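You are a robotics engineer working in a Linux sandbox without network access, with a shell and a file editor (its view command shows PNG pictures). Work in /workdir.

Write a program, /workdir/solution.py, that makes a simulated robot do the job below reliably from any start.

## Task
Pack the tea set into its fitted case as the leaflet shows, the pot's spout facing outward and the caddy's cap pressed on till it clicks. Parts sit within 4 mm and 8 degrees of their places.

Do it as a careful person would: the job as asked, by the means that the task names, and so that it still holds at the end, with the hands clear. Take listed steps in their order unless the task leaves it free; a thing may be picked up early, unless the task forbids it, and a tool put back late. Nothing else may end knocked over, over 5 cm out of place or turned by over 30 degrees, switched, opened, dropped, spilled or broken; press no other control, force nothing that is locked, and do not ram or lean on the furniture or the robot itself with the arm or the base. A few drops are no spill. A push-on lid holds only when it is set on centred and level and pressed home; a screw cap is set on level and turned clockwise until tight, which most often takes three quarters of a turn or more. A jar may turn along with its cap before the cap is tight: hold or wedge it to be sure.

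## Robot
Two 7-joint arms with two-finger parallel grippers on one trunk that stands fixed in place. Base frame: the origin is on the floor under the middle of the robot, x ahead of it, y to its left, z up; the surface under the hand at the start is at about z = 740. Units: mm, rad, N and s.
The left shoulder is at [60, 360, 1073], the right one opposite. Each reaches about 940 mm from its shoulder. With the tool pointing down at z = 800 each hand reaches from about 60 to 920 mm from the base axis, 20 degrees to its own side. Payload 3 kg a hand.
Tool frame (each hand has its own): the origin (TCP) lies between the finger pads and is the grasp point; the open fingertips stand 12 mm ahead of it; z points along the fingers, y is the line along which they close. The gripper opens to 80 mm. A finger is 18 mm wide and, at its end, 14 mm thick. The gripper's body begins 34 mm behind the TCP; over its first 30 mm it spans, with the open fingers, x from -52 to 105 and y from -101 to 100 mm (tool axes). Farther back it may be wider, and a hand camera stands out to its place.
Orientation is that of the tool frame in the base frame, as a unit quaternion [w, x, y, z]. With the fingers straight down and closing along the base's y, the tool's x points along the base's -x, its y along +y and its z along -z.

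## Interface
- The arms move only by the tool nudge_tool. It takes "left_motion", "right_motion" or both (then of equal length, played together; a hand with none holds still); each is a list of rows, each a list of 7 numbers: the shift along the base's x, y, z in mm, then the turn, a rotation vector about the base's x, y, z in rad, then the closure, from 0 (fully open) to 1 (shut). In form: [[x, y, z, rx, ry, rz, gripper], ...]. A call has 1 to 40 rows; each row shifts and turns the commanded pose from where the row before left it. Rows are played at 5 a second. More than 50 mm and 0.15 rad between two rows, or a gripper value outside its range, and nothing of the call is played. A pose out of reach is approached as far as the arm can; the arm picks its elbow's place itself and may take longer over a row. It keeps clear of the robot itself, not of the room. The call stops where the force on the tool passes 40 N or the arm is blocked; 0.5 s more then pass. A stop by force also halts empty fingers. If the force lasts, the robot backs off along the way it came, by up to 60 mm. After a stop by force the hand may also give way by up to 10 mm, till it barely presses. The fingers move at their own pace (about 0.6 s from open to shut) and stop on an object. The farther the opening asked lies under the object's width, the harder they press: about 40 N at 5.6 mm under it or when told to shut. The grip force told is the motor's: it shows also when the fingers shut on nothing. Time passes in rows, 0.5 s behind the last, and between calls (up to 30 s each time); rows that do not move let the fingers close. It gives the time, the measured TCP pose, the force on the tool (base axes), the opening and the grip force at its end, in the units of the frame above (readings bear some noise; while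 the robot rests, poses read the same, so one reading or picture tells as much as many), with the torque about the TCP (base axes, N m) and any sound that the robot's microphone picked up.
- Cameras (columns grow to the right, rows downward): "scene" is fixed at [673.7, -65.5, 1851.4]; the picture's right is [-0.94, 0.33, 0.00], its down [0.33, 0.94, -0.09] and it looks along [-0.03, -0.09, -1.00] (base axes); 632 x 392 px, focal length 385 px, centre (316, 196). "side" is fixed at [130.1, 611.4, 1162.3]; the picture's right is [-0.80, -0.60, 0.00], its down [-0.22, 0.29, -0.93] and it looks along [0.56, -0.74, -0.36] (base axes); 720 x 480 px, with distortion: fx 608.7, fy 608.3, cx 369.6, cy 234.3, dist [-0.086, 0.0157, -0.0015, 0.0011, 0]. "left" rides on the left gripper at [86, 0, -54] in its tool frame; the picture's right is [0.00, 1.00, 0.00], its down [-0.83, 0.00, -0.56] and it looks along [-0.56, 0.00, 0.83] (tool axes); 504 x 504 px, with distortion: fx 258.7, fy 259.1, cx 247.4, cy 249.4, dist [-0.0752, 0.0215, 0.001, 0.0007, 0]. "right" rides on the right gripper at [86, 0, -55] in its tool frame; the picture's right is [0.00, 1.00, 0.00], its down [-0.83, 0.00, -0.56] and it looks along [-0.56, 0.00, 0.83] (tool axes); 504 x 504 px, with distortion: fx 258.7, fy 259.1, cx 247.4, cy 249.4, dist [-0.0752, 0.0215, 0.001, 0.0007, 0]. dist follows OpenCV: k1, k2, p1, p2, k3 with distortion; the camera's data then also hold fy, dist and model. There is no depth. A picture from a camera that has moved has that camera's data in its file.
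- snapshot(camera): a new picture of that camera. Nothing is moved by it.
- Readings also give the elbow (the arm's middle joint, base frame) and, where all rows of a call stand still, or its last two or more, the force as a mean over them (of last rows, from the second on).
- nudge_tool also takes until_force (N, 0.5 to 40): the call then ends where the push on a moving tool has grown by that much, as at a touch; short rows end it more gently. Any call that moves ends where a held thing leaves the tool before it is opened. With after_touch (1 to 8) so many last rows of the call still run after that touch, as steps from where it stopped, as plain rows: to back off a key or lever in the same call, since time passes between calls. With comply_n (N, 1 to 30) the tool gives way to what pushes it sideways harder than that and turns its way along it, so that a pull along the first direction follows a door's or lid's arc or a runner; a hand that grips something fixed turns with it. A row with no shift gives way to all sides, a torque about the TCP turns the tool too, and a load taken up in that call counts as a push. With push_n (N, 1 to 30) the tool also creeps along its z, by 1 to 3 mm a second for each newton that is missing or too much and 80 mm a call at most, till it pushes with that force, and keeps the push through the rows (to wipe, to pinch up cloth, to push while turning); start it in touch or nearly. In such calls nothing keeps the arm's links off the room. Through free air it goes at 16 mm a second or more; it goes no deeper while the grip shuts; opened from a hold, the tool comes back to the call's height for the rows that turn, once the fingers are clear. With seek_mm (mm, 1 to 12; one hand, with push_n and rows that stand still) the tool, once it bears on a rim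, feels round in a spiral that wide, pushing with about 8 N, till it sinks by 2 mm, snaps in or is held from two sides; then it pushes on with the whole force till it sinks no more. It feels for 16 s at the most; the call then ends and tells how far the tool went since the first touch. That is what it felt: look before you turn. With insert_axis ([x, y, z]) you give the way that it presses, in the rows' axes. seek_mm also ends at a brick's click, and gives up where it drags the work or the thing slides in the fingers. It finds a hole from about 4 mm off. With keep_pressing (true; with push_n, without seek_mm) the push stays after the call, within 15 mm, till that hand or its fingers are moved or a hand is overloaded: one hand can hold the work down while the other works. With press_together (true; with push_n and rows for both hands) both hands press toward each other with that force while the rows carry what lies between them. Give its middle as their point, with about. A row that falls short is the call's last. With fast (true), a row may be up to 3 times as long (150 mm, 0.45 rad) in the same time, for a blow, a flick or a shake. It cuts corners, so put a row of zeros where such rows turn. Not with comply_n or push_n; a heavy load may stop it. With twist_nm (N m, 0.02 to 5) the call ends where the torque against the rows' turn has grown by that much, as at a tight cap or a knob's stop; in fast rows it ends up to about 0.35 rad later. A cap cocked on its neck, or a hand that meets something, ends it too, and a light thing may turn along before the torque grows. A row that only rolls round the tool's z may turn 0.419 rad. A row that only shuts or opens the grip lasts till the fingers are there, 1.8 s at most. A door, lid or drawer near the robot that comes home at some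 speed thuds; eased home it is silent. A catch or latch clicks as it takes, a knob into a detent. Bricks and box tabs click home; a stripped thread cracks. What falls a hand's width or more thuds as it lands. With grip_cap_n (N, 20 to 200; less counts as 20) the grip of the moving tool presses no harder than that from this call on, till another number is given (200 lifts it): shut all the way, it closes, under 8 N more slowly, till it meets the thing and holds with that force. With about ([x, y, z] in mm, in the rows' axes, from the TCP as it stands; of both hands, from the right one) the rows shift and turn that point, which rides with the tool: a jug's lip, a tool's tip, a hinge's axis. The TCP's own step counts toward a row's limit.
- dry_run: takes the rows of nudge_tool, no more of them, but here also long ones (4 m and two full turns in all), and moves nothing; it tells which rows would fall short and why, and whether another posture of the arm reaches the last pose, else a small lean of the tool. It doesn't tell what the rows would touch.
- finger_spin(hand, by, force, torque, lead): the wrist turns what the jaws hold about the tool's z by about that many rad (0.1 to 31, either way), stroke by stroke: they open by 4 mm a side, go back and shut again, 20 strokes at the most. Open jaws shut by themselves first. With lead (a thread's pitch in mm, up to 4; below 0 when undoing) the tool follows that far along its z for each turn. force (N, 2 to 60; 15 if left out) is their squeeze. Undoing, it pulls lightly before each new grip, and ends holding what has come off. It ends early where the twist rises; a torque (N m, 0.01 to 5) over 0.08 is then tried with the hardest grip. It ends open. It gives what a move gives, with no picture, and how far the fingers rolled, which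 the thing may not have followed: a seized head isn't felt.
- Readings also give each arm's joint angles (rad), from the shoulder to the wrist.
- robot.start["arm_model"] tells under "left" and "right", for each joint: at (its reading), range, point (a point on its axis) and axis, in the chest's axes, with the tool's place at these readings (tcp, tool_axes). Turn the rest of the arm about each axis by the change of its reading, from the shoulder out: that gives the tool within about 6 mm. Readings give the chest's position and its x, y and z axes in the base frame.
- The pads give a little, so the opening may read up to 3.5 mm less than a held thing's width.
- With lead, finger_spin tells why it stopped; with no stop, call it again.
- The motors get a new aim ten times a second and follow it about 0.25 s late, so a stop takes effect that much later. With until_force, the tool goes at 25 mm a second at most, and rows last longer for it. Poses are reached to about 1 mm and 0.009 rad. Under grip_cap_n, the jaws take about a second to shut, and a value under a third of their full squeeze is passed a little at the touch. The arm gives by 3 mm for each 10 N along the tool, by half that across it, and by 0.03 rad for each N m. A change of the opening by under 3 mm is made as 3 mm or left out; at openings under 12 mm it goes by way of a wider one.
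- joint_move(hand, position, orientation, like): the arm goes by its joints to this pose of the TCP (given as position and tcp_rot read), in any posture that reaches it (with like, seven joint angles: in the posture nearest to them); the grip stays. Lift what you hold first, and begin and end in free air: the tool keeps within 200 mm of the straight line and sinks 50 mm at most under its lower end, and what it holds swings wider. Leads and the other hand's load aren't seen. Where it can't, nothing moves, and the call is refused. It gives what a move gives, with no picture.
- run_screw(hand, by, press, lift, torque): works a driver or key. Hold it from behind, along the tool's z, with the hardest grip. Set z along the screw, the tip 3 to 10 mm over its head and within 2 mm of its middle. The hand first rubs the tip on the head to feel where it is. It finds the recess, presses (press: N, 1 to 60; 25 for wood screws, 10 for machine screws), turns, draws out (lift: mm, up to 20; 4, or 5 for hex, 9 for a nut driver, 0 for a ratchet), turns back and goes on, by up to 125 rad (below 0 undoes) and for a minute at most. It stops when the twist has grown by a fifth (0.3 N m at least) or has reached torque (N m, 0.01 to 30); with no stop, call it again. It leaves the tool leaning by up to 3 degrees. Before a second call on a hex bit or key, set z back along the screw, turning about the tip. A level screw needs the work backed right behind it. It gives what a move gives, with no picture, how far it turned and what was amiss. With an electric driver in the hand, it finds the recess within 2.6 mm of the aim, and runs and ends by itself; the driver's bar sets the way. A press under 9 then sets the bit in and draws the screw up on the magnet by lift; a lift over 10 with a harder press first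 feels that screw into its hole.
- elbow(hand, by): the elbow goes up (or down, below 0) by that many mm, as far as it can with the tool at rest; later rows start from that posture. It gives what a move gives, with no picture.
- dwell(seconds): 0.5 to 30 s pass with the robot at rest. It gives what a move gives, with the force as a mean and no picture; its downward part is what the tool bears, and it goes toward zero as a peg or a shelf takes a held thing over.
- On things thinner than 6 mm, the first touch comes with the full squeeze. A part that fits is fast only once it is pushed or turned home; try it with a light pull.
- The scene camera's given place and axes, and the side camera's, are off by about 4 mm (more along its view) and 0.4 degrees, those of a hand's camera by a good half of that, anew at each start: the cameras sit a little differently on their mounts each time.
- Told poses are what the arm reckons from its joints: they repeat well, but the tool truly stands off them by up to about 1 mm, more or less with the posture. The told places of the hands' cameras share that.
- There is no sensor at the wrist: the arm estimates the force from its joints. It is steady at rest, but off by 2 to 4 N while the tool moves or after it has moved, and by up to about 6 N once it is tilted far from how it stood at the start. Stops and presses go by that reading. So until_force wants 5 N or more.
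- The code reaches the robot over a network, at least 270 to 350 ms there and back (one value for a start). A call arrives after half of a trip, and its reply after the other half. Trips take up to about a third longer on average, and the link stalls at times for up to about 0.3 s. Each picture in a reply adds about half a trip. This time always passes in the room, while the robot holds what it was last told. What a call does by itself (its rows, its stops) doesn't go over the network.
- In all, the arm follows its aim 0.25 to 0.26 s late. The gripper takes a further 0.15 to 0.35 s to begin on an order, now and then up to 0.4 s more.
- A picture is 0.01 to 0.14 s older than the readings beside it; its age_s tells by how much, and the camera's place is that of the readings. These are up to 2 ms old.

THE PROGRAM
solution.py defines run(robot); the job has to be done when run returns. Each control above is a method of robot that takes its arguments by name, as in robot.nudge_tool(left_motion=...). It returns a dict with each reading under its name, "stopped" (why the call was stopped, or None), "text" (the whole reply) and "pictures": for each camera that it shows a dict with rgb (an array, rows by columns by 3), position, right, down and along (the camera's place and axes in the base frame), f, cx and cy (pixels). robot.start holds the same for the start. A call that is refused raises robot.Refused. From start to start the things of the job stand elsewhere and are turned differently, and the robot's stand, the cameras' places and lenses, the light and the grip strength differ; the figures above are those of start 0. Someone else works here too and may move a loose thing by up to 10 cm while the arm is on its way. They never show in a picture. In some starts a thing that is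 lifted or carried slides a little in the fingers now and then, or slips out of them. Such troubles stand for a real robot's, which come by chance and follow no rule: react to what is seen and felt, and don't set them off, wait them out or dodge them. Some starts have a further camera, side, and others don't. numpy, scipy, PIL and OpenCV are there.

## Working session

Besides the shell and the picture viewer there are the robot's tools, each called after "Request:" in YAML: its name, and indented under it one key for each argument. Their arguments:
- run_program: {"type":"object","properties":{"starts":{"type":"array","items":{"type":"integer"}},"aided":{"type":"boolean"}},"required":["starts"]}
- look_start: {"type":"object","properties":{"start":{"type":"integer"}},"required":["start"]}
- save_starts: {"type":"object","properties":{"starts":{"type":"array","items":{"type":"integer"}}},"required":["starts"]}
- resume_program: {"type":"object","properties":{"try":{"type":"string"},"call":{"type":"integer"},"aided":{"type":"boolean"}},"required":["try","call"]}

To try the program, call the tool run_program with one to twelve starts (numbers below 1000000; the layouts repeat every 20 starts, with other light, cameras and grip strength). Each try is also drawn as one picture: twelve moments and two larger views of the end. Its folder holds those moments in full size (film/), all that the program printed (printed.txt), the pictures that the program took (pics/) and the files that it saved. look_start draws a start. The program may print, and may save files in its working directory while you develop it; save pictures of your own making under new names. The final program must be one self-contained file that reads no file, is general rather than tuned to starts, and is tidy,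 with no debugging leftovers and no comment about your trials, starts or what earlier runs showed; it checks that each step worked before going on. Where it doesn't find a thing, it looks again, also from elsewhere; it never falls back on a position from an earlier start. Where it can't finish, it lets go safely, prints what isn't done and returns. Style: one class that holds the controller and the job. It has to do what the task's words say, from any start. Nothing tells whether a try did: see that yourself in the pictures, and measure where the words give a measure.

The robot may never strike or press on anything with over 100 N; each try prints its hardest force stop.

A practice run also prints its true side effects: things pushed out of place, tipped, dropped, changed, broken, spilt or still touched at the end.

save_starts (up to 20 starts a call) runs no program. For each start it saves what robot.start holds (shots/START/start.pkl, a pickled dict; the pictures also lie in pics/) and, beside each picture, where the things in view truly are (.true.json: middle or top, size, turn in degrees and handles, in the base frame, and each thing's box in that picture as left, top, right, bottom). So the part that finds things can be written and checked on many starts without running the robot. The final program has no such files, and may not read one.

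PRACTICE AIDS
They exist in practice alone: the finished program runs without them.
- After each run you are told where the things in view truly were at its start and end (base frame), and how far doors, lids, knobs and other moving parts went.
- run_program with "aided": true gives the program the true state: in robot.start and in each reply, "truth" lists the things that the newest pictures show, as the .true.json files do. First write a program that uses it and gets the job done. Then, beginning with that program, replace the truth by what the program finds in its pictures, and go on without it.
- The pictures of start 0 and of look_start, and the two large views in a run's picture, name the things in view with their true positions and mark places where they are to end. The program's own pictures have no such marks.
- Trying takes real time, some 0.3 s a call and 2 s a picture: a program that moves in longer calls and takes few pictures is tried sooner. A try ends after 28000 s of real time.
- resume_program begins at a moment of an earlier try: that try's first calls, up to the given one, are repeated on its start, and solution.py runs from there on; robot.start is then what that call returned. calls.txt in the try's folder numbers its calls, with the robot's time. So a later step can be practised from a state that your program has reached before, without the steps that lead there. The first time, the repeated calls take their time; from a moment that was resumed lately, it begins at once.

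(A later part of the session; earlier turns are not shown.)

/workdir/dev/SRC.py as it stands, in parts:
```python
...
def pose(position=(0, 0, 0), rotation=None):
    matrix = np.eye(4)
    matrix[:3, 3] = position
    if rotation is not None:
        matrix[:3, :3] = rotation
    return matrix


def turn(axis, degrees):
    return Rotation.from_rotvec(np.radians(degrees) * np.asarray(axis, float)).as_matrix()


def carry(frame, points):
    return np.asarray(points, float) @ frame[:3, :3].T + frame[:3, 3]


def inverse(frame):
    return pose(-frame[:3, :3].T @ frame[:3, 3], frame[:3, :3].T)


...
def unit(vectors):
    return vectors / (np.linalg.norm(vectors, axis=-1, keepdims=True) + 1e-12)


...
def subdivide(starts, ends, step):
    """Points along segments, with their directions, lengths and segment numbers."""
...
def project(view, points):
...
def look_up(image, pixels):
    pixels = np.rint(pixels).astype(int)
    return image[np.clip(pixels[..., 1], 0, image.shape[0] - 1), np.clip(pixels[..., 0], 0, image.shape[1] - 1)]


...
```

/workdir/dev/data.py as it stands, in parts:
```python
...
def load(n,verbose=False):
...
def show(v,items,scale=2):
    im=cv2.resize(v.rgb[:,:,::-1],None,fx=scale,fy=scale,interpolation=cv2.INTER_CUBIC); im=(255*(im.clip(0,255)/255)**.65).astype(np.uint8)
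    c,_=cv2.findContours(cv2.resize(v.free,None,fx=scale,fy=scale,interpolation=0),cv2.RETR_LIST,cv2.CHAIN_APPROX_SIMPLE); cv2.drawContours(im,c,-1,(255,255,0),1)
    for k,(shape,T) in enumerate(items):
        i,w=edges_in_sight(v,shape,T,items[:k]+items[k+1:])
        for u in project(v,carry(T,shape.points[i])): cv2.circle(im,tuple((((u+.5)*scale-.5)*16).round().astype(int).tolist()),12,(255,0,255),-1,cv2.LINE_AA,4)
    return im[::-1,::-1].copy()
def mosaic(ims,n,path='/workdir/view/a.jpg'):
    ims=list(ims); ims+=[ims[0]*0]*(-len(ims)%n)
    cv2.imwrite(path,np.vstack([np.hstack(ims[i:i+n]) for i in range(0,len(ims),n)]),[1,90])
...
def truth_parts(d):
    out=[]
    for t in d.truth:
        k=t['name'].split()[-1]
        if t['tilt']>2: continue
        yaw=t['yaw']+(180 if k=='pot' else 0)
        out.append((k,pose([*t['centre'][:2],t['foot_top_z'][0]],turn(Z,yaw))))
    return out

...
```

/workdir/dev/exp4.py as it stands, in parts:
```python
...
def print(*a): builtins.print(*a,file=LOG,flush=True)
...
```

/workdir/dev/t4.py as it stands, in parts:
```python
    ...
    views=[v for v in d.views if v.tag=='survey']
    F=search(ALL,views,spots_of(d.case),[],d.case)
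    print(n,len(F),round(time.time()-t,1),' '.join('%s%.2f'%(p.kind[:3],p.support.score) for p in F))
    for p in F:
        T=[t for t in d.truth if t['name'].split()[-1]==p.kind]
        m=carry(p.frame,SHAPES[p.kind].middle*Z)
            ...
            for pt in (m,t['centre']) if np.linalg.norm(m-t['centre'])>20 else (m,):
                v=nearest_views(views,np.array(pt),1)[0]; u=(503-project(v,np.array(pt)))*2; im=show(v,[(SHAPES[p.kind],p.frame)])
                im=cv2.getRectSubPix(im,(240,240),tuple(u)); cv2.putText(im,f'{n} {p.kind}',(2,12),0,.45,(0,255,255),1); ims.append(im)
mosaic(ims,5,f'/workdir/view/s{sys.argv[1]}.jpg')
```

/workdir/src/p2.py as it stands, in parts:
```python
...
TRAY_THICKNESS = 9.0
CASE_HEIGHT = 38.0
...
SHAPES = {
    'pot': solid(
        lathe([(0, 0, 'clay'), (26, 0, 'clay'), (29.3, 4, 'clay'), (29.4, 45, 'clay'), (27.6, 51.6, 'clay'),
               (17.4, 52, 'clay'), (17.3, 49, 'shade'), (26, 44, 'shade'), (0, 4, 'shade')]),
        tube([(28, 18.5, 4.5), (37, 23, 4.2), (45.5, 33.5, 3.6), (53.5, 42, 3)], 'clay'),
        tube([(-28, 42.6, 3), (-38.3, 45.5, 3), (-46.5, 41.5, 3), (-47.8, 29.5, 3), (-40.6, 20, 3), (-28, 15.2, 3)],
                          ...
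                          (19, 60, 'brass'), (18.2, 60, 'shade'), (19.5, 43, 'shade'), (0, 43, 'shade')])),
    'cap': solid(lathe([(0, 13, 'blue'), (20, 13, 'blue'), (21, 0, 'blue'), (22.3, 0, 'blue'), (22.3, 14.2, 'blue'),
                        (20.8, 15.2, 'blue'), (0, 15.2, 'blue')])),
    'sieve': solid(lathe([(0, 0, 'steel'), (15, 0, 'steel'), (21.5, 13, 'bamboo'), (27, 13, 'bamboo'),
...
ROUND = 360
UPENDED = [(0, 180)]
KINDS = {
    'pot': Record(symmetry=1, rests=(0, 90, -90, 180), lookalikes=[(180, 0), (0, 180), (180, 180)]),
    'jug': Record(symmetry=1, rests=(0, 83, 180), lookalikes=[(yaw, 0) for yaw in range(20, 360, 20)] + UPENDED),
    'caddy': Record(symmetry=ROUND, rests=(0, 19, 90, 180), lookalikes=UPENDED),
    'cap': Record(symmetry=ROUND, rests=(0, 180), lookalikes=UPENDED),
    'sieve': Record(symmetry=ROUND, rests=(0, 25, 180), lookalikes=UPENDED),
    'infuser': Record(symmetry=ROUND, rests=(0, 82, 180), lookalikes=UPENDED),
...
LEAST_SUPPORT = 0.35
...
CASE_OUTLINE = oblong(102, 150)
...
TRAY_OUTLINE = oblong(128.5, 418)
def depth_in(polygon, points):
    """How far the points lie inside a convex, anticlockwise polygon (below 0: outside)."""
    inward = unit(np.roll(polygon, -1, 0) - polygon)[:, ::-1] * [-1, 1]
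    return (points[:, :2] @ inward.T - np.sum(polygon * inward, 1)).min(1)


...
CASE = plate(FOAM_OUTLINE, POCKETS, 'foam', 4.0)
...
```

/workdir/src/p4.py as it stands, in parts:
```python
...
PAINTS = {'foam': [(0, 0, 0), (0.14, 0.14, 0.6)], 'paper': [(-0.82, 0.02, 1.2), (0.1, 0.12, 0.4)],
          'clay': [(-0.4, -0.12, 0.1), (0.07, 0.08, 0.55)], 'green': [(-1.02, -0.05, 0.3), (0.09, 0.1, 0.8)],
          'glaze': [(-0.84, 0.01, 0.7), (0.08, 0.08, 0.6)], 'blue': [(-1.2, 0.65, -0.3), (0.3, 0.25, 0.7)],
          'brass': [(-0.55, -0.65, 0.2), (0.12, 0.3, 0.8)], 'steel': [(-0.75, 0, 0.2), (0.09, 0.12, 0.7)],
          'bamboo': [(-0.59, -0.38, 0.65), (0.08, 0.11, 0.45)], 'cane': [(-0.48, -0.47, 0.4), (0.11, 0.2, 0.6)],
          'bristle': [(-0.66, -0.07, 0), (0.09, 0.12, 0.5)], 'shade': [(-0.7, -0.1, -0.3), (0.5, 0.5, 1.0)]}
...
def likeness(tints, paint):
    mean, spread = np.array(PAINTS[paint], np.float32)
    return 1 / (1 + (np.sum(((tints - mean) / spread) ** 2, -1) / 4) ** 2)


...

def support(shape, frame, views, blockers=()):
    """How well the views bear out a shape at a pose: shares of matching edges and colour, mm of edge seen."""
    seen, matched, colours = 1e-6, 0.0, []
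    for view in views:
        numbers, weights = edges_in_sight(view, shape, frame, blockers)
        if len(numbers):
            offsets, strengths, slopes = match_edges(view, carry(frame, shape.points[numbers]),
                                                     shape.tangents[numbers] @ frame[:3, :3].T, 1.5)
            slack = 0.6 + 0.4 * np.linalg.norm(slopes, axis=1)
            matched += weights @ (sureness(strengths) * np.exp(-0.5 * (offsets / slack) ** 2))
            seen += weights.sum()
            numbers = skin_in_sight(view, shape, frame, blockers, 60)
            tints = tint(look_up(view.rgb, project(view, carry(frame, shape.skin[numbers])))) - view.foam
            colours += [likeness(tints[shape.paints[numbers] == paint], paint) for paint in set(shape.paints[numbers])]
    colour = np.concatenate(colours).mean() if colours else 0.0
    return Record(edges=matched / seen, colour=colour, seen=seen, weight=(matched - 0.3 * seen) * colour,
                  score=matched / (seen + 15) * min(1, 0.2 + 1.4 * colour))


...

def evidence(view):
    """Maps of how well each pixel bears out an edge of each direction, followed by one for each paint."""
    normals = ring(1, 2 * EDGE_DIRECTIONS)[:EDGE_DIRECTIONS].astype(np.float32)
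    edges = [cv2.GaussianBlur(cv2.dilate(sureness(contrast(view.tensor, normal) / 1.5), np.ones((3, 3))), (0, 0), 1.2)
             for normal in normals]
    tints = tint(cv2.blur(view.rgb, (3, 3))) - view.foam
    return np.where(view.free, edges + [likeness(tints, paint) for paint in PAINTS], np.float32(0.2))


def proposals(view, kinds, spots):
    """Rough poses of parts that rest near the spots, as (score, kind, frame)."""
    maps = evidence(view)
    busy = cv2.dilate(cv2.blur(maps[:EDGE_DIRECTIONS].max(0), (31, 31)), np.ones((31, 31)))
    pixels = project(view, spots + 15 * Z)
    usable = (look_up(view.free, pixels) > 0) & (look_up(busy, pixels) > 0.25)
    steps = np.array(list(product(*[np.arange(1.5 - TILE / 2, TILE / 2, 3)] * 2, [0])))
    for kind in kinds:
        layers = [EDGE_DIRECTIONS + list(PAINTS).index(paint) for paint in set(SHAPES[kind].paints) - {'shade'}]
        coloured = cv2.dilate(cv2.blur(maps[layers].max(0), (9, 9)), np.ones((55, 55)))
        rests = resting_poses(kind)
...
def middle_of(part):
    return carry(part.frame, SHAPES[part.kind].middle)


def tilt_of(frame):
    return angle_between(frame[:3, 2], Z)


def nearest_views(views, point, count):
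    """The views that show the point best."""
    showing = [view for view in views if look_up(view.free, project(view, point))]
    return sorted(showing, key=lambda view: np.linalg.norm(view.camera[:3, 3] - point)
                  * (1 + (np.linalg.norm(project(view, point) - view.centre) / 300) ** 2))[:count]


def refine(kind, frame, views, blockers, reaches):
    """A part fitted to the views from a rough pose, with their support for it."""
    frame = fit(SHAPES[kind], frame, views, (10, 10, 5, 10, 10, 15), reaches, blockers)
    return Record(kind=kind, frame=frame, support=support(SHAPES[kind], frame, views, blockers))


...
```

View /workdir/view/s24.jpg

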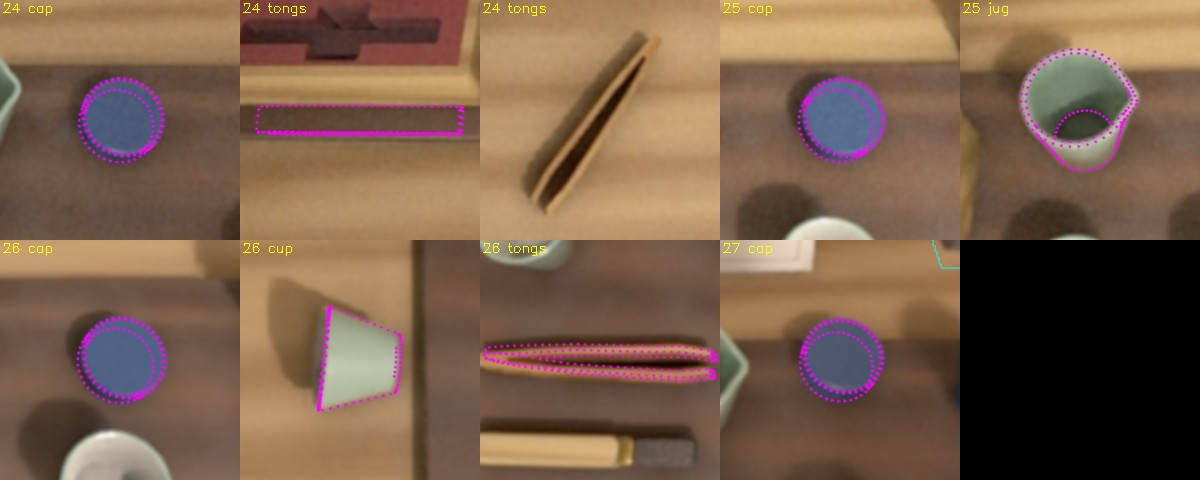

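```bash
cd /workdir/dev; cat > t5.py <<'E'
from data import *
for r in('003','004'):
    L=pickle.load(open(f'/workdir/runs/{r}_start11/log.pkl','rb'))
    print([(i,l['tag']) for i,l in enumerate(L)])
E
python3 t5.py; cat cal2.py
```

```text
[(0, 'leaf'), (1, 'leaf'), (2, 'leaf'), (3, 'leaf'), (4, 'leaf'), (5, 'case'), (6, 'case'), (7, 'case'), (8, 'case'), (9, 'case'), (10, 'case'), (11, 'case'), (12, 'obj'), (13, 'obj'), (14, 'obj'), (15, 'obj'), (16, 'obj'), (17, 'obj'), (18, 'obj'), (19, 'obj'), (20, 'obj'), (21, 'obj'), (22, 'obj'), (23, 'obj'), (24, 'obj'), (25, 'obj'), (26, 'obj'), (27, 'obj'), (28, 'obj'), (29, 'obj'), (30, 'case'), (31, 'case'), (32, 'case'), (33, 'case'), (34, 'case'), (35, 'case'), (36, 'case'), (37, 'obj'), (38, 'obj'), (39, 'obj'), (40, 'obj'), (41, 'obj'), (42, 'obj'), (43, 'obj'), (44, 'obj'), (45, 'obj'), (46, 'obj'), (47, 'obj'), (48, 'obj'), (49, 'hand'), (50, 'hand'), (51, 'hand'), (52, 'closed'), (53, 'hand'), (54, 'half')]
[(0, 'caddy above'), (1, 'caddy held'), (2, 'caddy lifted'), (3, 'caddy hover'), (4, 'caddy down'), (5, 'caddy done'), (6, 'jug above'), (7, 'jug held'), (8, 'jug lifted'), (9, 'jug hover'), (10, 'jug down'), (11, 'jug done'), (12, 'sieve above'), (13, 'sieve held'), (14, 'sieve lifted'), (15, 'sieve under'), (16, 'sieve hover'), (17, 'sieve down'), (18, 'sieve done'), (19, 'cap above'), (20, 'cap held'), (21, 'cap lifted'), (22, 'cap under'), (23, 'cap hover'), (24, 'cap down'), (25, 'cap done'), (26, 'cup above'), (27, 'cup held'), (28, 'cup lifted'), (29, 'cup hover'), (30, 'cup down'), (31, 'cup done'), (32, 'cup above'), (33, 'cup held'), (34, 'cup lifted'), (35, 'cup hover'), (36, 'cup down'), (37, 'cup done'), (38, 'saucer above'), (39, 'saucer held'), (40, 'saucer lifted'), (41, 'saucer hover'), (42, 'saucer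 down'), (43, 'saucer done'), (44, 'tongs above'), (45, 'tongs held'), (46, 'tongs lifted'), (47, 'tongs hover'), (48, 'tongs down'), (49, 'tongs done'), (50, 'brush above'), (51, 'brush held'), (52, 'brush lifted'), (53, 'brush hover'), (54, 'brush down'), (55, 'brush done'), (56, 'pot above'), (57, 'pot held'), (58, 'pot lifted'), (59, 'pot hover'), (60, 'pot down'), (61, 'pot done'), (62, 'infuser above'), (63, 'infuser held'), (64, 'infuser lifted'), (65, 'infuser under'), (66, 'infuser hover'), (67, 'infuser down'), (68, 'infuser done'), (69, 'lid above'), (70, 'lid held'), (71, 'lid lifted'), (72, 'lid under'), (73, 'lid hover'), (74, 'lid down'), (75, 'lid done'), (76, 'saucer above'), (77, 'saucer held'), (78, 'saucer lifted'), (79, 'saucer hover'), (80, 'saucer down'), (81, 'saucer done'), (82, 'saucer above'), (83, 'saucer held'), (84, 'saucer lifted'), (85, 'saucer hover'), (86, 'saucer down'), (87, 'saucer done'), (88, 'end'), (89, 'end'), (90, 'end')]
import sys,pickle; sys.path.insert(0,'dev')
from core import *
from cal1 import free,toolof
def cup(p): return solid(lathe([(0,0,'g'),(p.r0,0,'g'),(p.r1,p.h,'g'),(p.ri,p.h,'w'),(p.rb,p.zb,'f'),(0,p.zb,'f')]))
def jug(p):
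    a=np.abs((np.arange(40)*9+180)%360-180); bump=np.clip(1-a/p.wl,0,1)[:,None]**1.5*ring(1)
    return solid(stack([(ring(0),0,'g'),(ring(p.r0),0,'g'),(ring(p.r0+(p.r1-p.r0)*.75),p.h*.75,'g'),(ring(p.r1)+p.lip*bump,p.h,'g'),(ring(p.ri)+p.lip*bump,p.h,'g'),(ring(p.rb+(p.ri-p.rb)*.75),p.h*.75,'g'),(ring(p.rb),p.zb,'d'),(ring(0),p.zb,'d')]))
def caddy(p): return solid(lathe([(0,0,'b'),(p.r0,0,'b'),(p.r0,p.z1,'o'),(p.r2,p.z2,'o'),(p.r3,p.h,'o'),(p.ri,p.h,'d'),(p.ri,p.zt,'t'),(0,p.zt,'t')]))
def cap(p): return solid(lathe([(0,0,'b'),(p.r0,0,'b'),(p.r0,p.h-1,'b'),(p.r0-1,p.h,'c'),(0,p.h,'c')]))
def sieve(p): return solid(lathe([(0,0,'s'),(13,0,'s'),(20,p.z1,'w'),(p.r0,p.z1,'w'),(p.r0,p.h,'w'),(p.ri,p.h,'w'),(p.r2,p.z2,'s'),(p.r3,p.z3,'m'),(0,p.z3,'m')]))
def infuser(p): return solid(lathe([(0,0,'s'),(p.r0,0,'s'),(p.r1,p.z1,'f'),(p.r2,p.z1,'f'),(p.r2,p.h,'f'),(p.ri,p.h,'s'),(p.rb,2,'s'),(0,2,'s')]))
def lid(p): return solid(lathe([(0,0,'c'),(13,0,'c'),(13,p.z1,'c'),(p.r0,p.z1,'c'),(p.r0,p.z2,'c'),(p.rk,p.z3,'c'),(p.rk2,p.z4,'c'),(p.rk2*.6,p.z4+1.5,'c'),(0,p.z4+2,'c')]))
def pot(p): return solid(lathe([(0,0,'c'),(p.r0,0,'c'),(p.r1,p.z1,'c'),(p.r2,p.z2,'c'),(p.r3,p.z3,'c'),(p.r4,p.h,'c'),(p.ri,p.h,'c'),(p.ri,p.h-3,'d'),(p.ri,4,'d'),(0,4,'d')]),
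  tube([(28,p.s0,p.sr0),(p.sx1,p.s1,p.sr1),(p.sx2,p.s2,p.sr2),(p.sx3,p.s3,p.sr3)],'c'),
  tube([(-28,p.h0,p.hr),(p.hx1,p.h1,p.hr),(p.hx2,p.h2,p.hr),(p.hx3,p.h3,p.hr),(p.hx4,p.h4,p.hr),(-28,p.h5,p.hr)],'c'))
def saucer(p): return solid(stack([(rounded(0,0,0),0,'w'),(rounded(p.a,p.a,p.r),0,'w'),(rounded(p.a,p.a,p.r),p.h,'w'),(rounded(0,0,0),p.h,'w')]),lathe([(p.rr+.4,p.h,'d'),(p.rr,p.h+.05,'e'),(p.rr-.4,p.h,'e')]))
def tongs(p): return solid(*[bar([(x,oblong(w,p.h/2)+(s*y,p.h/2),'w') for x,y,w in [(-p.l,p.y0/2,p.y0/2),(p.x1,p.y1/2,p.y1/2),(p.x2,p.y2,p.w2),(p.x3,p.y3,p.w3),(p.l,p.y4,p.w4)]]) for s in(-1,1)])
def brush(p): return solid(bar([(-p.l,rounded(p.w-1.5,p.h/2-1.5,2)+(0,p.h/2),'w'),(-p.l+3,rounded(p.w,p.h/2,p.r)+(0,p.h/2),'w'),(p.x1-2,rounded(p.w,p.h/2,p.r)+(0,p.h/2),'w'),(p.x1,rounded(p.w2,p.h2,2)+(0,p.h/2),'o'),(p.x2,rounded(p.w2,p.h2,2)+(0,p.h/2),'d'),(p.x2+1,rounded(p.w3,p.h3,2)+(0,p.h/2),'d'),(p.l,rounded(p.w3,p.h3,2)+(0,p.h/2),'d')]))
MOD=dict(cup=(cup,dict(r0=14.7,r1=25,h=36,ri=23.3,rb=14,zb=3),(580,-255,0)),
jug=(jug,dict(r0=18,r1=25,h=58,ri=23,rb=16,zb=3,lip=4,wl=30),(679,-243,-77)),
caddy=(caddy,dict(r0=22,z1=48,r2=21.5,z2=51,r3=19.5,h=60,ri=18.3,zt=42),(670,-425,0)),
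cap=(cap,dict(r0=22,h=14),(663,-340,0)),
sieve=(sieve,dict(r0=27,z1=11,h=22,ri=22.5,r2=20,z2=11,r3=13,z3=1),(585,-425,0)),
infuser=(infuser,dict(r0=15.5,r1=15.5,z1=28,r2=20.5,h=38,ri=16.5,rb=14),(699,303,0)),
lid=(lid,dict(z1=6,r0=21,z2=8,rk=6,z3=12,rk2=6.3,z4=22),(578,150,0)),
pot=(pot,dict(r0=27,r1=29.5,z1=4,r2=29.5,z2=44,r3=27.5,z3=49,r4=20,h=52,ri=17,s0=18,sr0=5,sx1=38,s1=22,sr1=4.5,sx2=46,s2=33,sr2=4,sx3=54,s3=42,sr3=3,hr=3.2,h0=42,hx1=-38,h1=45,hx2=-46,h2=41,hx3=-47,h3=30,hx4=-40,h4=20,h5=15),(684.5,184,-105)),
saucer=(saucer,dict(a=25,r=6,h=8,rr=17),(495,-255,6)),
tongs=(tongs,dict(l=60,h=15,y0=2.5,x1=-45,y1=4,x2=-10,y2=5,w2=2,x3=45,y3=6,w3=2,y4=3.5,w4=1.5),(515,-381,-90)),
brush=(brush,dict(l=55,w=7,h=15,r=3,x1=20,w2=6,h2=6.5,x2=27,w3=6,h3=6.5),(472,-380,-90)))
def overlay(v,shape,T,n=330,r=None,draw=True):
    c=carry(T,shape.middle); u=project(v,c[None])[0]; s=(r or shape.radius*1.1)*259/((c-v.camera[:3,3])@v.camera[:3,2])
    M=np.array([[-2*s/n,0,u[0]+s],[0,-2*s/n,u[1]+s]])
    im=cv2.warpAffine(v.rgb[:,:,::-1].copy(),M,(n,n),flags=cv2.INTER_CUBIC|cv2.WARP_INVERSE_MAP)
    im=(255*(im.clip(0,255)/255.)**0.65).astype(np.uint8)
    i,w=outline(shape,carry(inverse(T),v.camera[:3,3]))
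    if draw:
      for q in project(v,carry(T,shape.points[i])):
        cv2.circle(im,tuple(((u+s-q)*n/2/s*16).round().astype(int).tolist()),14,(255,0,255),-1,cv2.LINE_AA,4)
    return im
def fitshape(name,V,T,P,tiles,sig=1.5,reaches=(5,4,3,3,2,2,1.5,1.5,1,1,1),fixz=True):
    f=MOD[name][0]; P=dict(P); P0=dict(P); keys=list(P)
    for reach in reaches:
        m=f(Record(**P)); D=[]
        for k in keys:
            for e in (1e-4,-1e-4):
                m2=f(Record(**{**P,k:P[k]+e}))
                if len(m2.points)==len(m.points): D.append((m2.points-m.points)/e); break
        n=6+len(keys); A=np.zeros((n,n)); b=np.zeros(n); st=[]
        for v in V:
            i,wt=outline(m,carry(inverse(T),v.camera[:3,3])); W=carry(T,m.points[i]); ok=free(project(v,W)); i,wt,W=i[ok],wt[ok],W[ok]
            if len(i)<5: continue
            o,s,a=match_edges(v,W,m.tangents[i]@T[:3,:3].T,reach)
            w=wt/4*s**2/(s**2+.03**2)/(1+(o/(reach*.5))**2)
            J=np.c_[a,np.cross(W-T[:3,3],a),np.array([((d[i]@T[:3,:3].T)*a).sum(1) for d in D]).T]
            A+=J.T@(J*w[:,None]); b+=J.T@(w*o); st.append(np.median(abs(o)))
        pr=np.r_[1e-2,1e-2,1e6,1e9,1e9,10,[1/sig**2]*len(keys)] if fixz else np.r_[1e-2,1e-2,1e-2,10,10,10,[1/sig**2]*len(keys)]
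        x0=np.r_[np.zeros(6),[P[k]-P0[k] for k in keys]]
        x=np.linalg.solve(A+np.diag(pr),b-pr*x0)
        T=twisted(T,x[:6])
        for k,d in zip(keys,x[6:]): P[k]+=d
    print(name,T[:3,3],round(np.degrees(np.arctan2(T[1,0],T[0,0])),1),np.array(st),{k:round(float(v),1) for k,v in P.items()})
    m=f(Record(**P))
    tiles+=[overlay(v,m,T) for v in V[:3]]
    return T,P
if __name__=='__main__':
    L=pickle.load(open('runs/003_start11/log.pkl','rb')); _,C,M=pickle.load(open('dev/cal1.pkl','rb'))
    V=[]
    for l in L[12:30]+L[37:49]:
        v=make_view(l['pic'],toolof(l)); R=v.told[:3,:3]; m=M[int(l['cam']=='left')]; v.camera=twisted(v.told,np.r_[R@m[:3],R@m[3:]]); V.append(v)
    tiles=[]
    for name in sys.argv[1:]:
        f,P,(x,y,a)=MOD[name]; T=pose([x-1,y,749.3],turn(Z,a)); c=T[:3,3]+[0,0,15]
        sc=[np.linalg.norm(project(v,c[None])[0]-250)+np.linalg.norm(c-v.camera[:3,3]) for v in V]
        fitshape(name,[V[i] for i in np.argsort(sc)[:6] if sc[i]<380],T,P,tiles)
    tiles+=[tiles[0]*0]*(-len(tiles)%6)
    cv2.imwrite('view/a.jpg',np.vstack([np.hstack(tiles[i:i+6]) for i in range(0,len(tiles),6)]),[1,90])
```

```bash
cd /workdir/dev; cat > t5.py <<'E'
from data import *
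L=pickle.load(open(f'/workdir/runs/004_start11/log.pkl','rb'))
ims=[]
def crop(i,c,s):
    im=L[i]['pic']['rgb'][::-1,::-1,::-1]
    im=cv2.resize(cv2.getRectSubPix(np.ascontiguousarray(im),(s,s),c),(300,300),interpolation=cv2.INTER_CUBIC)
    im=(255*(im/255)**.6).astype(np.uint8); cv2.putText(im,L[i]['tag'],(2,12),0,.45,(0,255,255),1); ims.append(im)
for i in (20,21,23): crop(i,(256,340),190)
crop(22,(256,250),130)
crop(45,(256,350),300); crop(46,(256,350),300); crop(57,(256,350),300); crop(1,(256,350),220)
crop(3,(256,380),240); crop(29,(256,380),240); crop(41,(256,380),240); crop(47,(256,350),300)
mosaic(ims,4)
E
python3 t5.py
```

```text
(no output)
```

View /workdir/view/a.jpg

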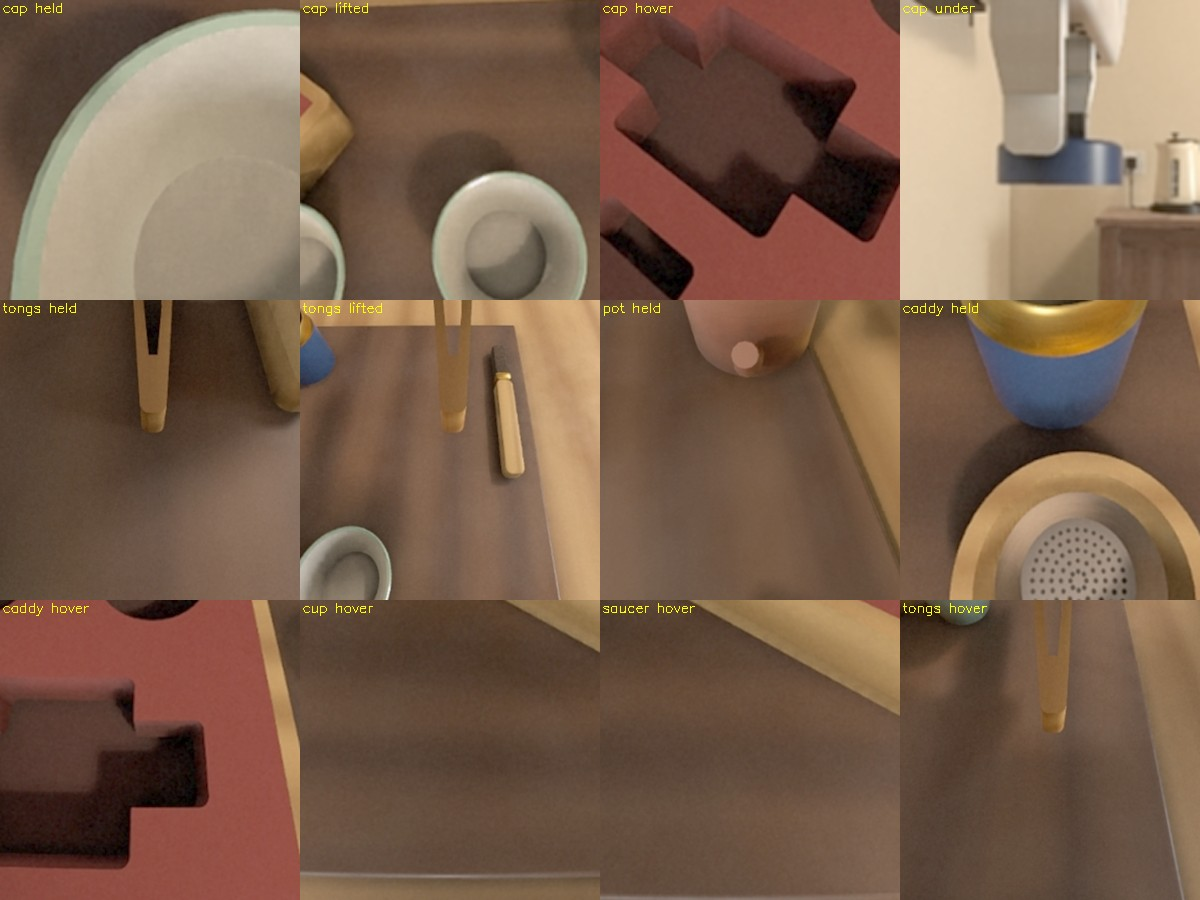

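```bash
cd /workdir/dev; sed -i '/^for i in (20/,$d' t5.py; cat >> t5.py <<'E'
crop(19,(256,230),150)
for i in (20,23,25): crop(i,(256,190),240)
for i in (47,59,29,41): crop(i,(256,220),400)
mosaic(ims,4)
E
python3 t5.py
```

```text
(no output)
```

View /workdir/view/a.jpg

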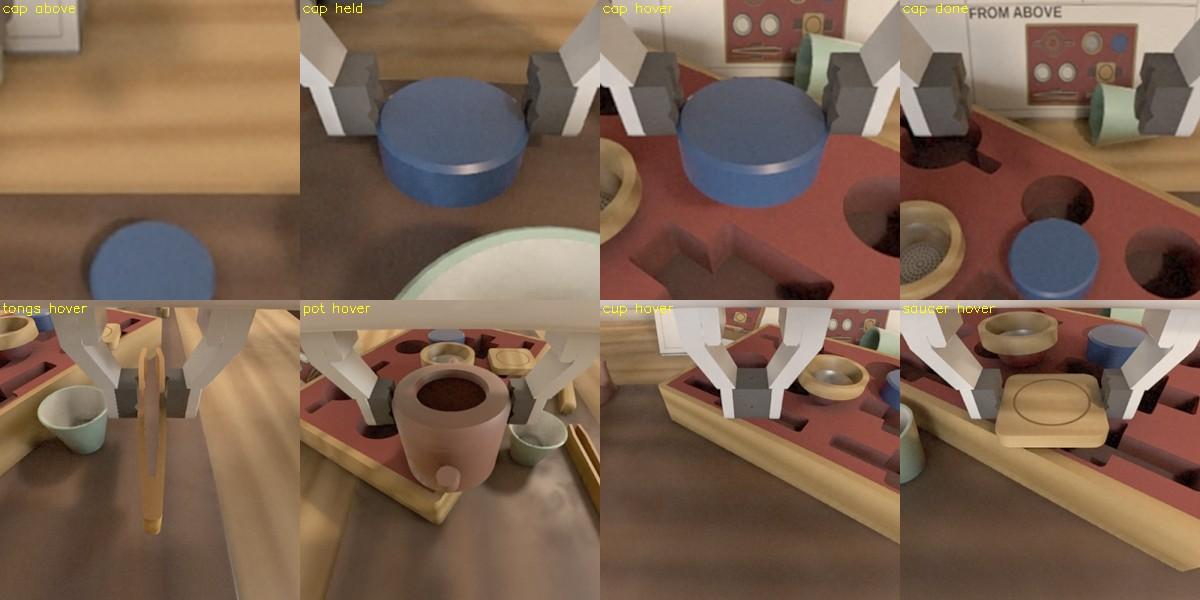

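```bash
cd /workdir; python3 - <<'E'
p='/workdir/src/p4.py'; s=open(p).read()
a=s.index("def refine(")
s=s[:a]+'''def ground(bench, points):
    """Height of the table, the tray or the case under the points."""
    on_tray = depth_in(TRAY_OUTLINE, carry(inverse(bench.tray), points)) > 0
    on_case = depth_in(CASE_OUTLINE, carry(inverse(bench.case), points)) > 0
    return np.where(on_case, bench.case[2, 3], bench.tray[2, 3] - TRAY_THICKNESS * ~on_tray)


def tipped_to(frame, tilt, centre):
    """The frame turned the shortest way about its point centre till its z stands at the tilt."""
    rotation = turn(unit(np.cross(frame[:3, 2], Z)), tilt_of(frame) - tilt) @ frame[:3, :3]
    return pose(carry(frame, centre) - rotation @ centre, rotation)


def rested(kind, frame, bench):
    """The nearest pose in which the part lies still on a level surface."""
    shape = SHAPES[kind]
    frame = tipped_to(frame, min(np.abs(KINDS[kind].rests), key=lambda tilt: abs(tilt - tilt_of(frame))), shape.middle)
    corners = carry(frame, shape.corners)
    return pose(Z * (ground(bench, carry(frame, [shape.middle]))[0] - corners[:, 2].min())) @ frame


def refine(kind, frame, views, blockers, bench, reaches=(5, 4, 3, 2, 1.5, 1.5)):
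    """A part fitted to the views from a rough pose: lying still, unless it clearly leans on something."""
    shape = SHAPES[kind]
    still = fit(shape, rested(kind, frame, bench), views, (10, 10, 0.4, 0.15, 0.15, 15), reaches, blockers)
    leaning = fit(shape, frame, views, (10, 10, 5, 10, 10, 15), reaches, blockers)
    fits = [Record(kind=kind, frame=each, still=each is still, support=support(shape, each, views, blockers, odds))
            for each, odds in ((still, 1.0), (leaning, 0.9))]
    return max(fits, key=lambda part: part.support.score)


def best_lookalike(part, views, blockers, bench):
    """The best fit among the part's pose and those turned or upended poses that look much the same."""
    centre = pose(SHAPES[part.kind].middle * Z)
    fits = [refine(part.kind, part.frame @ centre @ pose(rotation=turn(Z, yaw) @ turn(X, roll)) @ inverse(centre),
                   views, blockers, bench, (4, 3, 2, 1.5)) for yaw, roll in [(0, 0)] + KINDS[part.kind].lookalikes]
    return max(fits + [part], key=lambda each: each.support.weight * (1 + 0.06 * each.frame[2, 2]))


def overlap(part, others):
    """The share of the part's surface that touches or enters the others."""
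    if not others:
        return 0.0
    cloud = cKDTree(np.vstack([carry(other.frame, SHAPES[other.kind].skin[::3]) for other in others]))
    return np.mean(cloud.query(carry(part.frame, SHAPES[part.kind].skin[::7]), distance_upper_bound=6)[0] < 6)


def without_bench(view, bench):
    """The view less the long edges of the tray and the case, which could pass for a part's."""
    free = view.free.copy()
    for frame, border, z in [(bench.tray, TRAY_OUTLINE, 0), (bench.tray, TRAY_OUTLINE, -TRAY_THICKNESS),
                             (bench.case, CASE_OUTLINE, 0), (bench.case, CASE_OUTLINE, -CASE_HEIGHT)]:
        corners = carry(frame, np.c_[border, np.full(len(border), z)])
        points = subdivide(corners, np.roll(corners, -1, 0), 10.0)[0]
        cv2.polylines(free, [np.rint(project(view, points)).astype(np.int32)], True, 0, 3)
    return Record(**{**vars(view), 'free': free})


def search(wanted, views, spots, known, bench):
    """Parts of the wanted kinds (a list with one entry for each part) that lie near the spots."""
    masked = [without_bench(view, bench) for view in views]
    rough = sorted((each for view, mask in zip(views, masked) for each in proposals(view, mask.free, set(wanted), spots)),
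                   key=lambda each: -each[0])
    blockers = [(CASE, bench.case)] + [(SHAPES[part.kind], part.frame) for part in known]
    tried, fitted, found = [], [], []
    for score, kind, frame in rough:
        part = Record(kind=kind, frame=frame)
        same = [other for other in tried if other.kind == kind]
        if score < 0.2 or len(same) >= 6 + 4 * wanted.count(kind):
            continue
        if sum(np.linalg.norm(middle_of(other) - middle_of(part)) < 25 for other in same) < 3:
            tried.append(part)
            if overlap(part, known) < 0.25:
                chosen = [masked[k] for k in best_views(views, middle_of(part), 4)]
                fitted.append(refine(kind, frame, chosen, blockers, bench))
    for part in sorted(fitted, key=lambda each: -each.support.score):
        needed = wanted.count(part.kind) > sum(other.kind == part.kind for other in found)
        if needed and part.support.score > 0.25 and overlap(part, known + found) < 0.25:
            part = best_lookalike(part, [masked[k] for k in best_views(views, middle_of(part), 4)], blockers, bench)
            if part.support.score > LEAST_SUPPORT:
                found.append(part)
                blockers.append((SHAPES[part.kind], part.frame))
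    return found


'''
a=s.index("def nearest_views("); b=s.index("def ground(")
s=s[:a]+'''def best_views(views, point, count):
    """Numbers of the views that show the point best."""
    offsets = [np.linalg.norm(project(view, point) - view.centre) for view in views]
    costs = [np.linalg.norm(view.camera[:3, 3] - point) * (1 + (off / 300) ** 2) for view, off in zip(views, offsets)]
    return [k for k in np.argsort(costs) if look_up(views[k].free, project(views[k], point))][:count]


'''+s[b:]
s=s.replace("def support(shape, frame, views, blockers=()):","def support(shape, frame, views, blockers=(), odds=1.0):")
s=s.replace("weight=(matched - 0.3 * seen) * colour,\n                  score=matched","weight=(odds * matched - 0.3 * seen) * colour,\n                  score=odds * matched")
s=s.replace("def evidence(view):","def evidence(view, plain):").replace("    return np.where(view.free, edges + [likeness(tints, paint) for paint in PAINTS], np.float32(0.2))",
"    edges = [np.where(cv2.erode(plain, np.ones((3, 3))), edge, np.minimum(edge, 0.3)) for edge in edges]\n    return np.where(view.free, edges + [likeness(tints, paint) for paint in PAINTS], np.float32(0.2))")
s=s.replace("def proposals(view, kinds, spots):","def proposals(view, plain, kinds, spots):").replace("maps = evidence(view)","maps = evidence(view, plain)")
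open(p,'w').write(s)
p='/workdir/src/p2.py'; s=open(p).read()
s=s.replace("(0, 19, 90, 180)","(0, 90, 180)").replace("(0, 25, 180)","(0, 180)")
s=s.replace("(22.3, 14.2, 'blue'),\n                        (20.8, 15.2, 'blue')","(22.3, 13.6, 'blue'),\n                        (21.3, 15.2, 'blue')")
open(p,'w').write(s)
p='/workdir/dev/t4.py'; s=open(p).read()
s=s.replace("[],d.case)","[],Record(case=d.case,tray=d.case@pose([6.5,0,-38])))").replace("nearest_views(views,np.array(pt),1)[0]","views[best_views(views,np.array(pt),1)[0]]").replace("p.support.score) for","p.support.score)+'~'*(not p.still) for")
s=s.replace("    for p in F:\n","""    for t in d.truth:
        if t['name'].split()[-1] not in [p.kind for p in F]:
            print('  missing',t); pt=t['centre']; v=views[best_views(views,np.array(pt),1)[0]]; u=(503-project(v,np.array(pt)))*2; ims.append(cv2.getRectSubPix(show(v,[]),(240,240),tuple(u)))
    for p in F:
""")
open(p,'w').write(s)
E
cd dev; cat > r4.sh <<'E'
(python3 t4.py 24 25 26 27 > o1 2>&1 &  python3 t4.py 28 29 30 34 > o2 2>&1; wait); cat o1 o2
python3 -c "
import cv2,numpy as np
cv2.imwrite('/workdir/view/a.jpg',np.vstack([cv2.imread(f'/workdir/view/s{n}.jpg') for n in (24,28)]))"
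E
sed -i 's/^mosaic(ims,5/mosaic(ims or [np.zeros((240,240,3),np.uint8)],5/' t4.py; sh r4.sh
```

```text
24 16 34.0 sie0.83 lid0.82 sau0.81 cap0.81 sau0.79 bru0.76 cup0.76 sau0.75 cup0.75 cup0.74 cup0.73 jug0.77 sau0.70 pot0.69 inf0.62 ton0.44~
  missing {'name': 'blue tea caddy', 'centre': [716.0, -538.0, 775.0], 'size': [44.0, 44.0, 60.0], 'yaw': -72.0, 'tilt': 18, 'foot_top_z': [738.0, 812.0]}
  tongs    [ 5.91  5.75 -1.85] tilt 101/0 yaw 177 e0.50 c0.72 s0.44
25 17 29.5 lid0.83 sau0.81 cap0.80 sau0.79 sau0.77 bru0.77 sau0.76 cup0.75 cup0.74 jug0.69 cup0.68 cup0.68 pot0.64 ton0.72 inf0.59 cad0.48~ sie0.38
  jug      [-0.06  0.04  0.72] tilt 0/0 yaw -7 e0.70 c0.88 s0.69
  caddy    [ 1.14 -0.06 -1.54] tilt 11/19 yaw 0 e0.53 c0.75 s0.48
  sieve    [ 2.17  2.38 -4.21] tilt 0/23 yaw -0 e0.39 c0.74 s0.38
26 17 29.1 lid0.83 cap0.81 sau0.78 bru0.77 sau0.76 cad0.76 jug0.76 cup0.74 sau0.74 sie0.71 sau0.71 cup0.71 cup0.71 cup0.68 ton0.72 pot0.60 inf0.55
27 16 27.8 lid0.78 cap0.77 sie0.73 cad0.73 sau0.71 jug0.68 cup0.68 cup0.68 bru0.67 sau0.66 sau0.64 cup0.64 cup0.63 pot0.62 sau0.61 ton0.63
  missing {'name': 'steel infuser', 'centre': [682.0, 405.0, 759.0], 'size': [41.0, 41.0, 38.0], 'yaw': 10.0, 'tilt': 82, 'foot_top_z': [728.0, 789.0]}
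  jug      [-0.09 -0.38  0.32] tilt 0/0 yaw -9 e0.69 c0.86 s0.68
28 17 33.6 cap0.79 lid0.77 bru0.75 sie0.72 sau0.68 sau0.67 cup0.67 sau0.67 cad0.65 jug0.65 cup0.65 cup0.64 cup0.64 sau0.63 pot0.56 inf0.53 ton0.47
  tongs    [ 3.38 -3.85 -4.69] tilt 0/6 yaw 0 e0.47 c0.69 s0.47
29 15 29.0 lid0.83 cap0.81 sie0.76 sau0.75 bru0.75 sau0.74 sau0.73 sau0.72 cup0.70 cup0.69 jug0.70 pot0.66 cup0.66 cup0.64 ton0.48
  missing {'name': 'steel infuser', 'centre': [805.0, 219.0, 768.0], 'size': [41.0, 41.0, 38.0], 'yaw': -18.0, 'tilt': 0, 'foot_top_z': [749.0, 787.0]}
  missing {'name': 'blue tea caddy', 'centre': [790.0, -587.0, 775.0], 'size': [44.0, 44.0, 60.0], 'yaw': -30.0, 'tilt': 19, 'foot_top_z': [737.0, 813.0]}
  tongs    [8.02 7.27 1.6 ] tilt 0/0 yaw -1 e0.48 c0.68 s0.48
30 17 28.8 bru0.83 lid0.82 cad0.80 sau0.80 sau0.79 cup0.75 cup0.75 cup0.75 cup0.74 sau0.74 jug0.78 sie0.72 cap0.64~ sau0.72~ pot0.67 ton0.77 inf0.58
  jug      [-0.49 -0.03  0.88] tilt 0/0 yaw -6 e0.79 c0.83 s0.78
  cap      [0. 0. 0.] tilt 175/0 yaw 0 e0.72 c0.89 s0.64
34 17 28.2 lid0.83 cap0.82 sau0.82 cad0.81 bru0.78 sau0.77 cup0.77 cup0.76 sie0.75 cup0.75 jug0.79 sau0.73 ton0.78 sau0.72 cup0.72 pot0.68 inf0.68
  jug      [-0.34 -0.16  0.78] tilt 0/0 yaw -4 e0.81 c0.86 s0.79
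```

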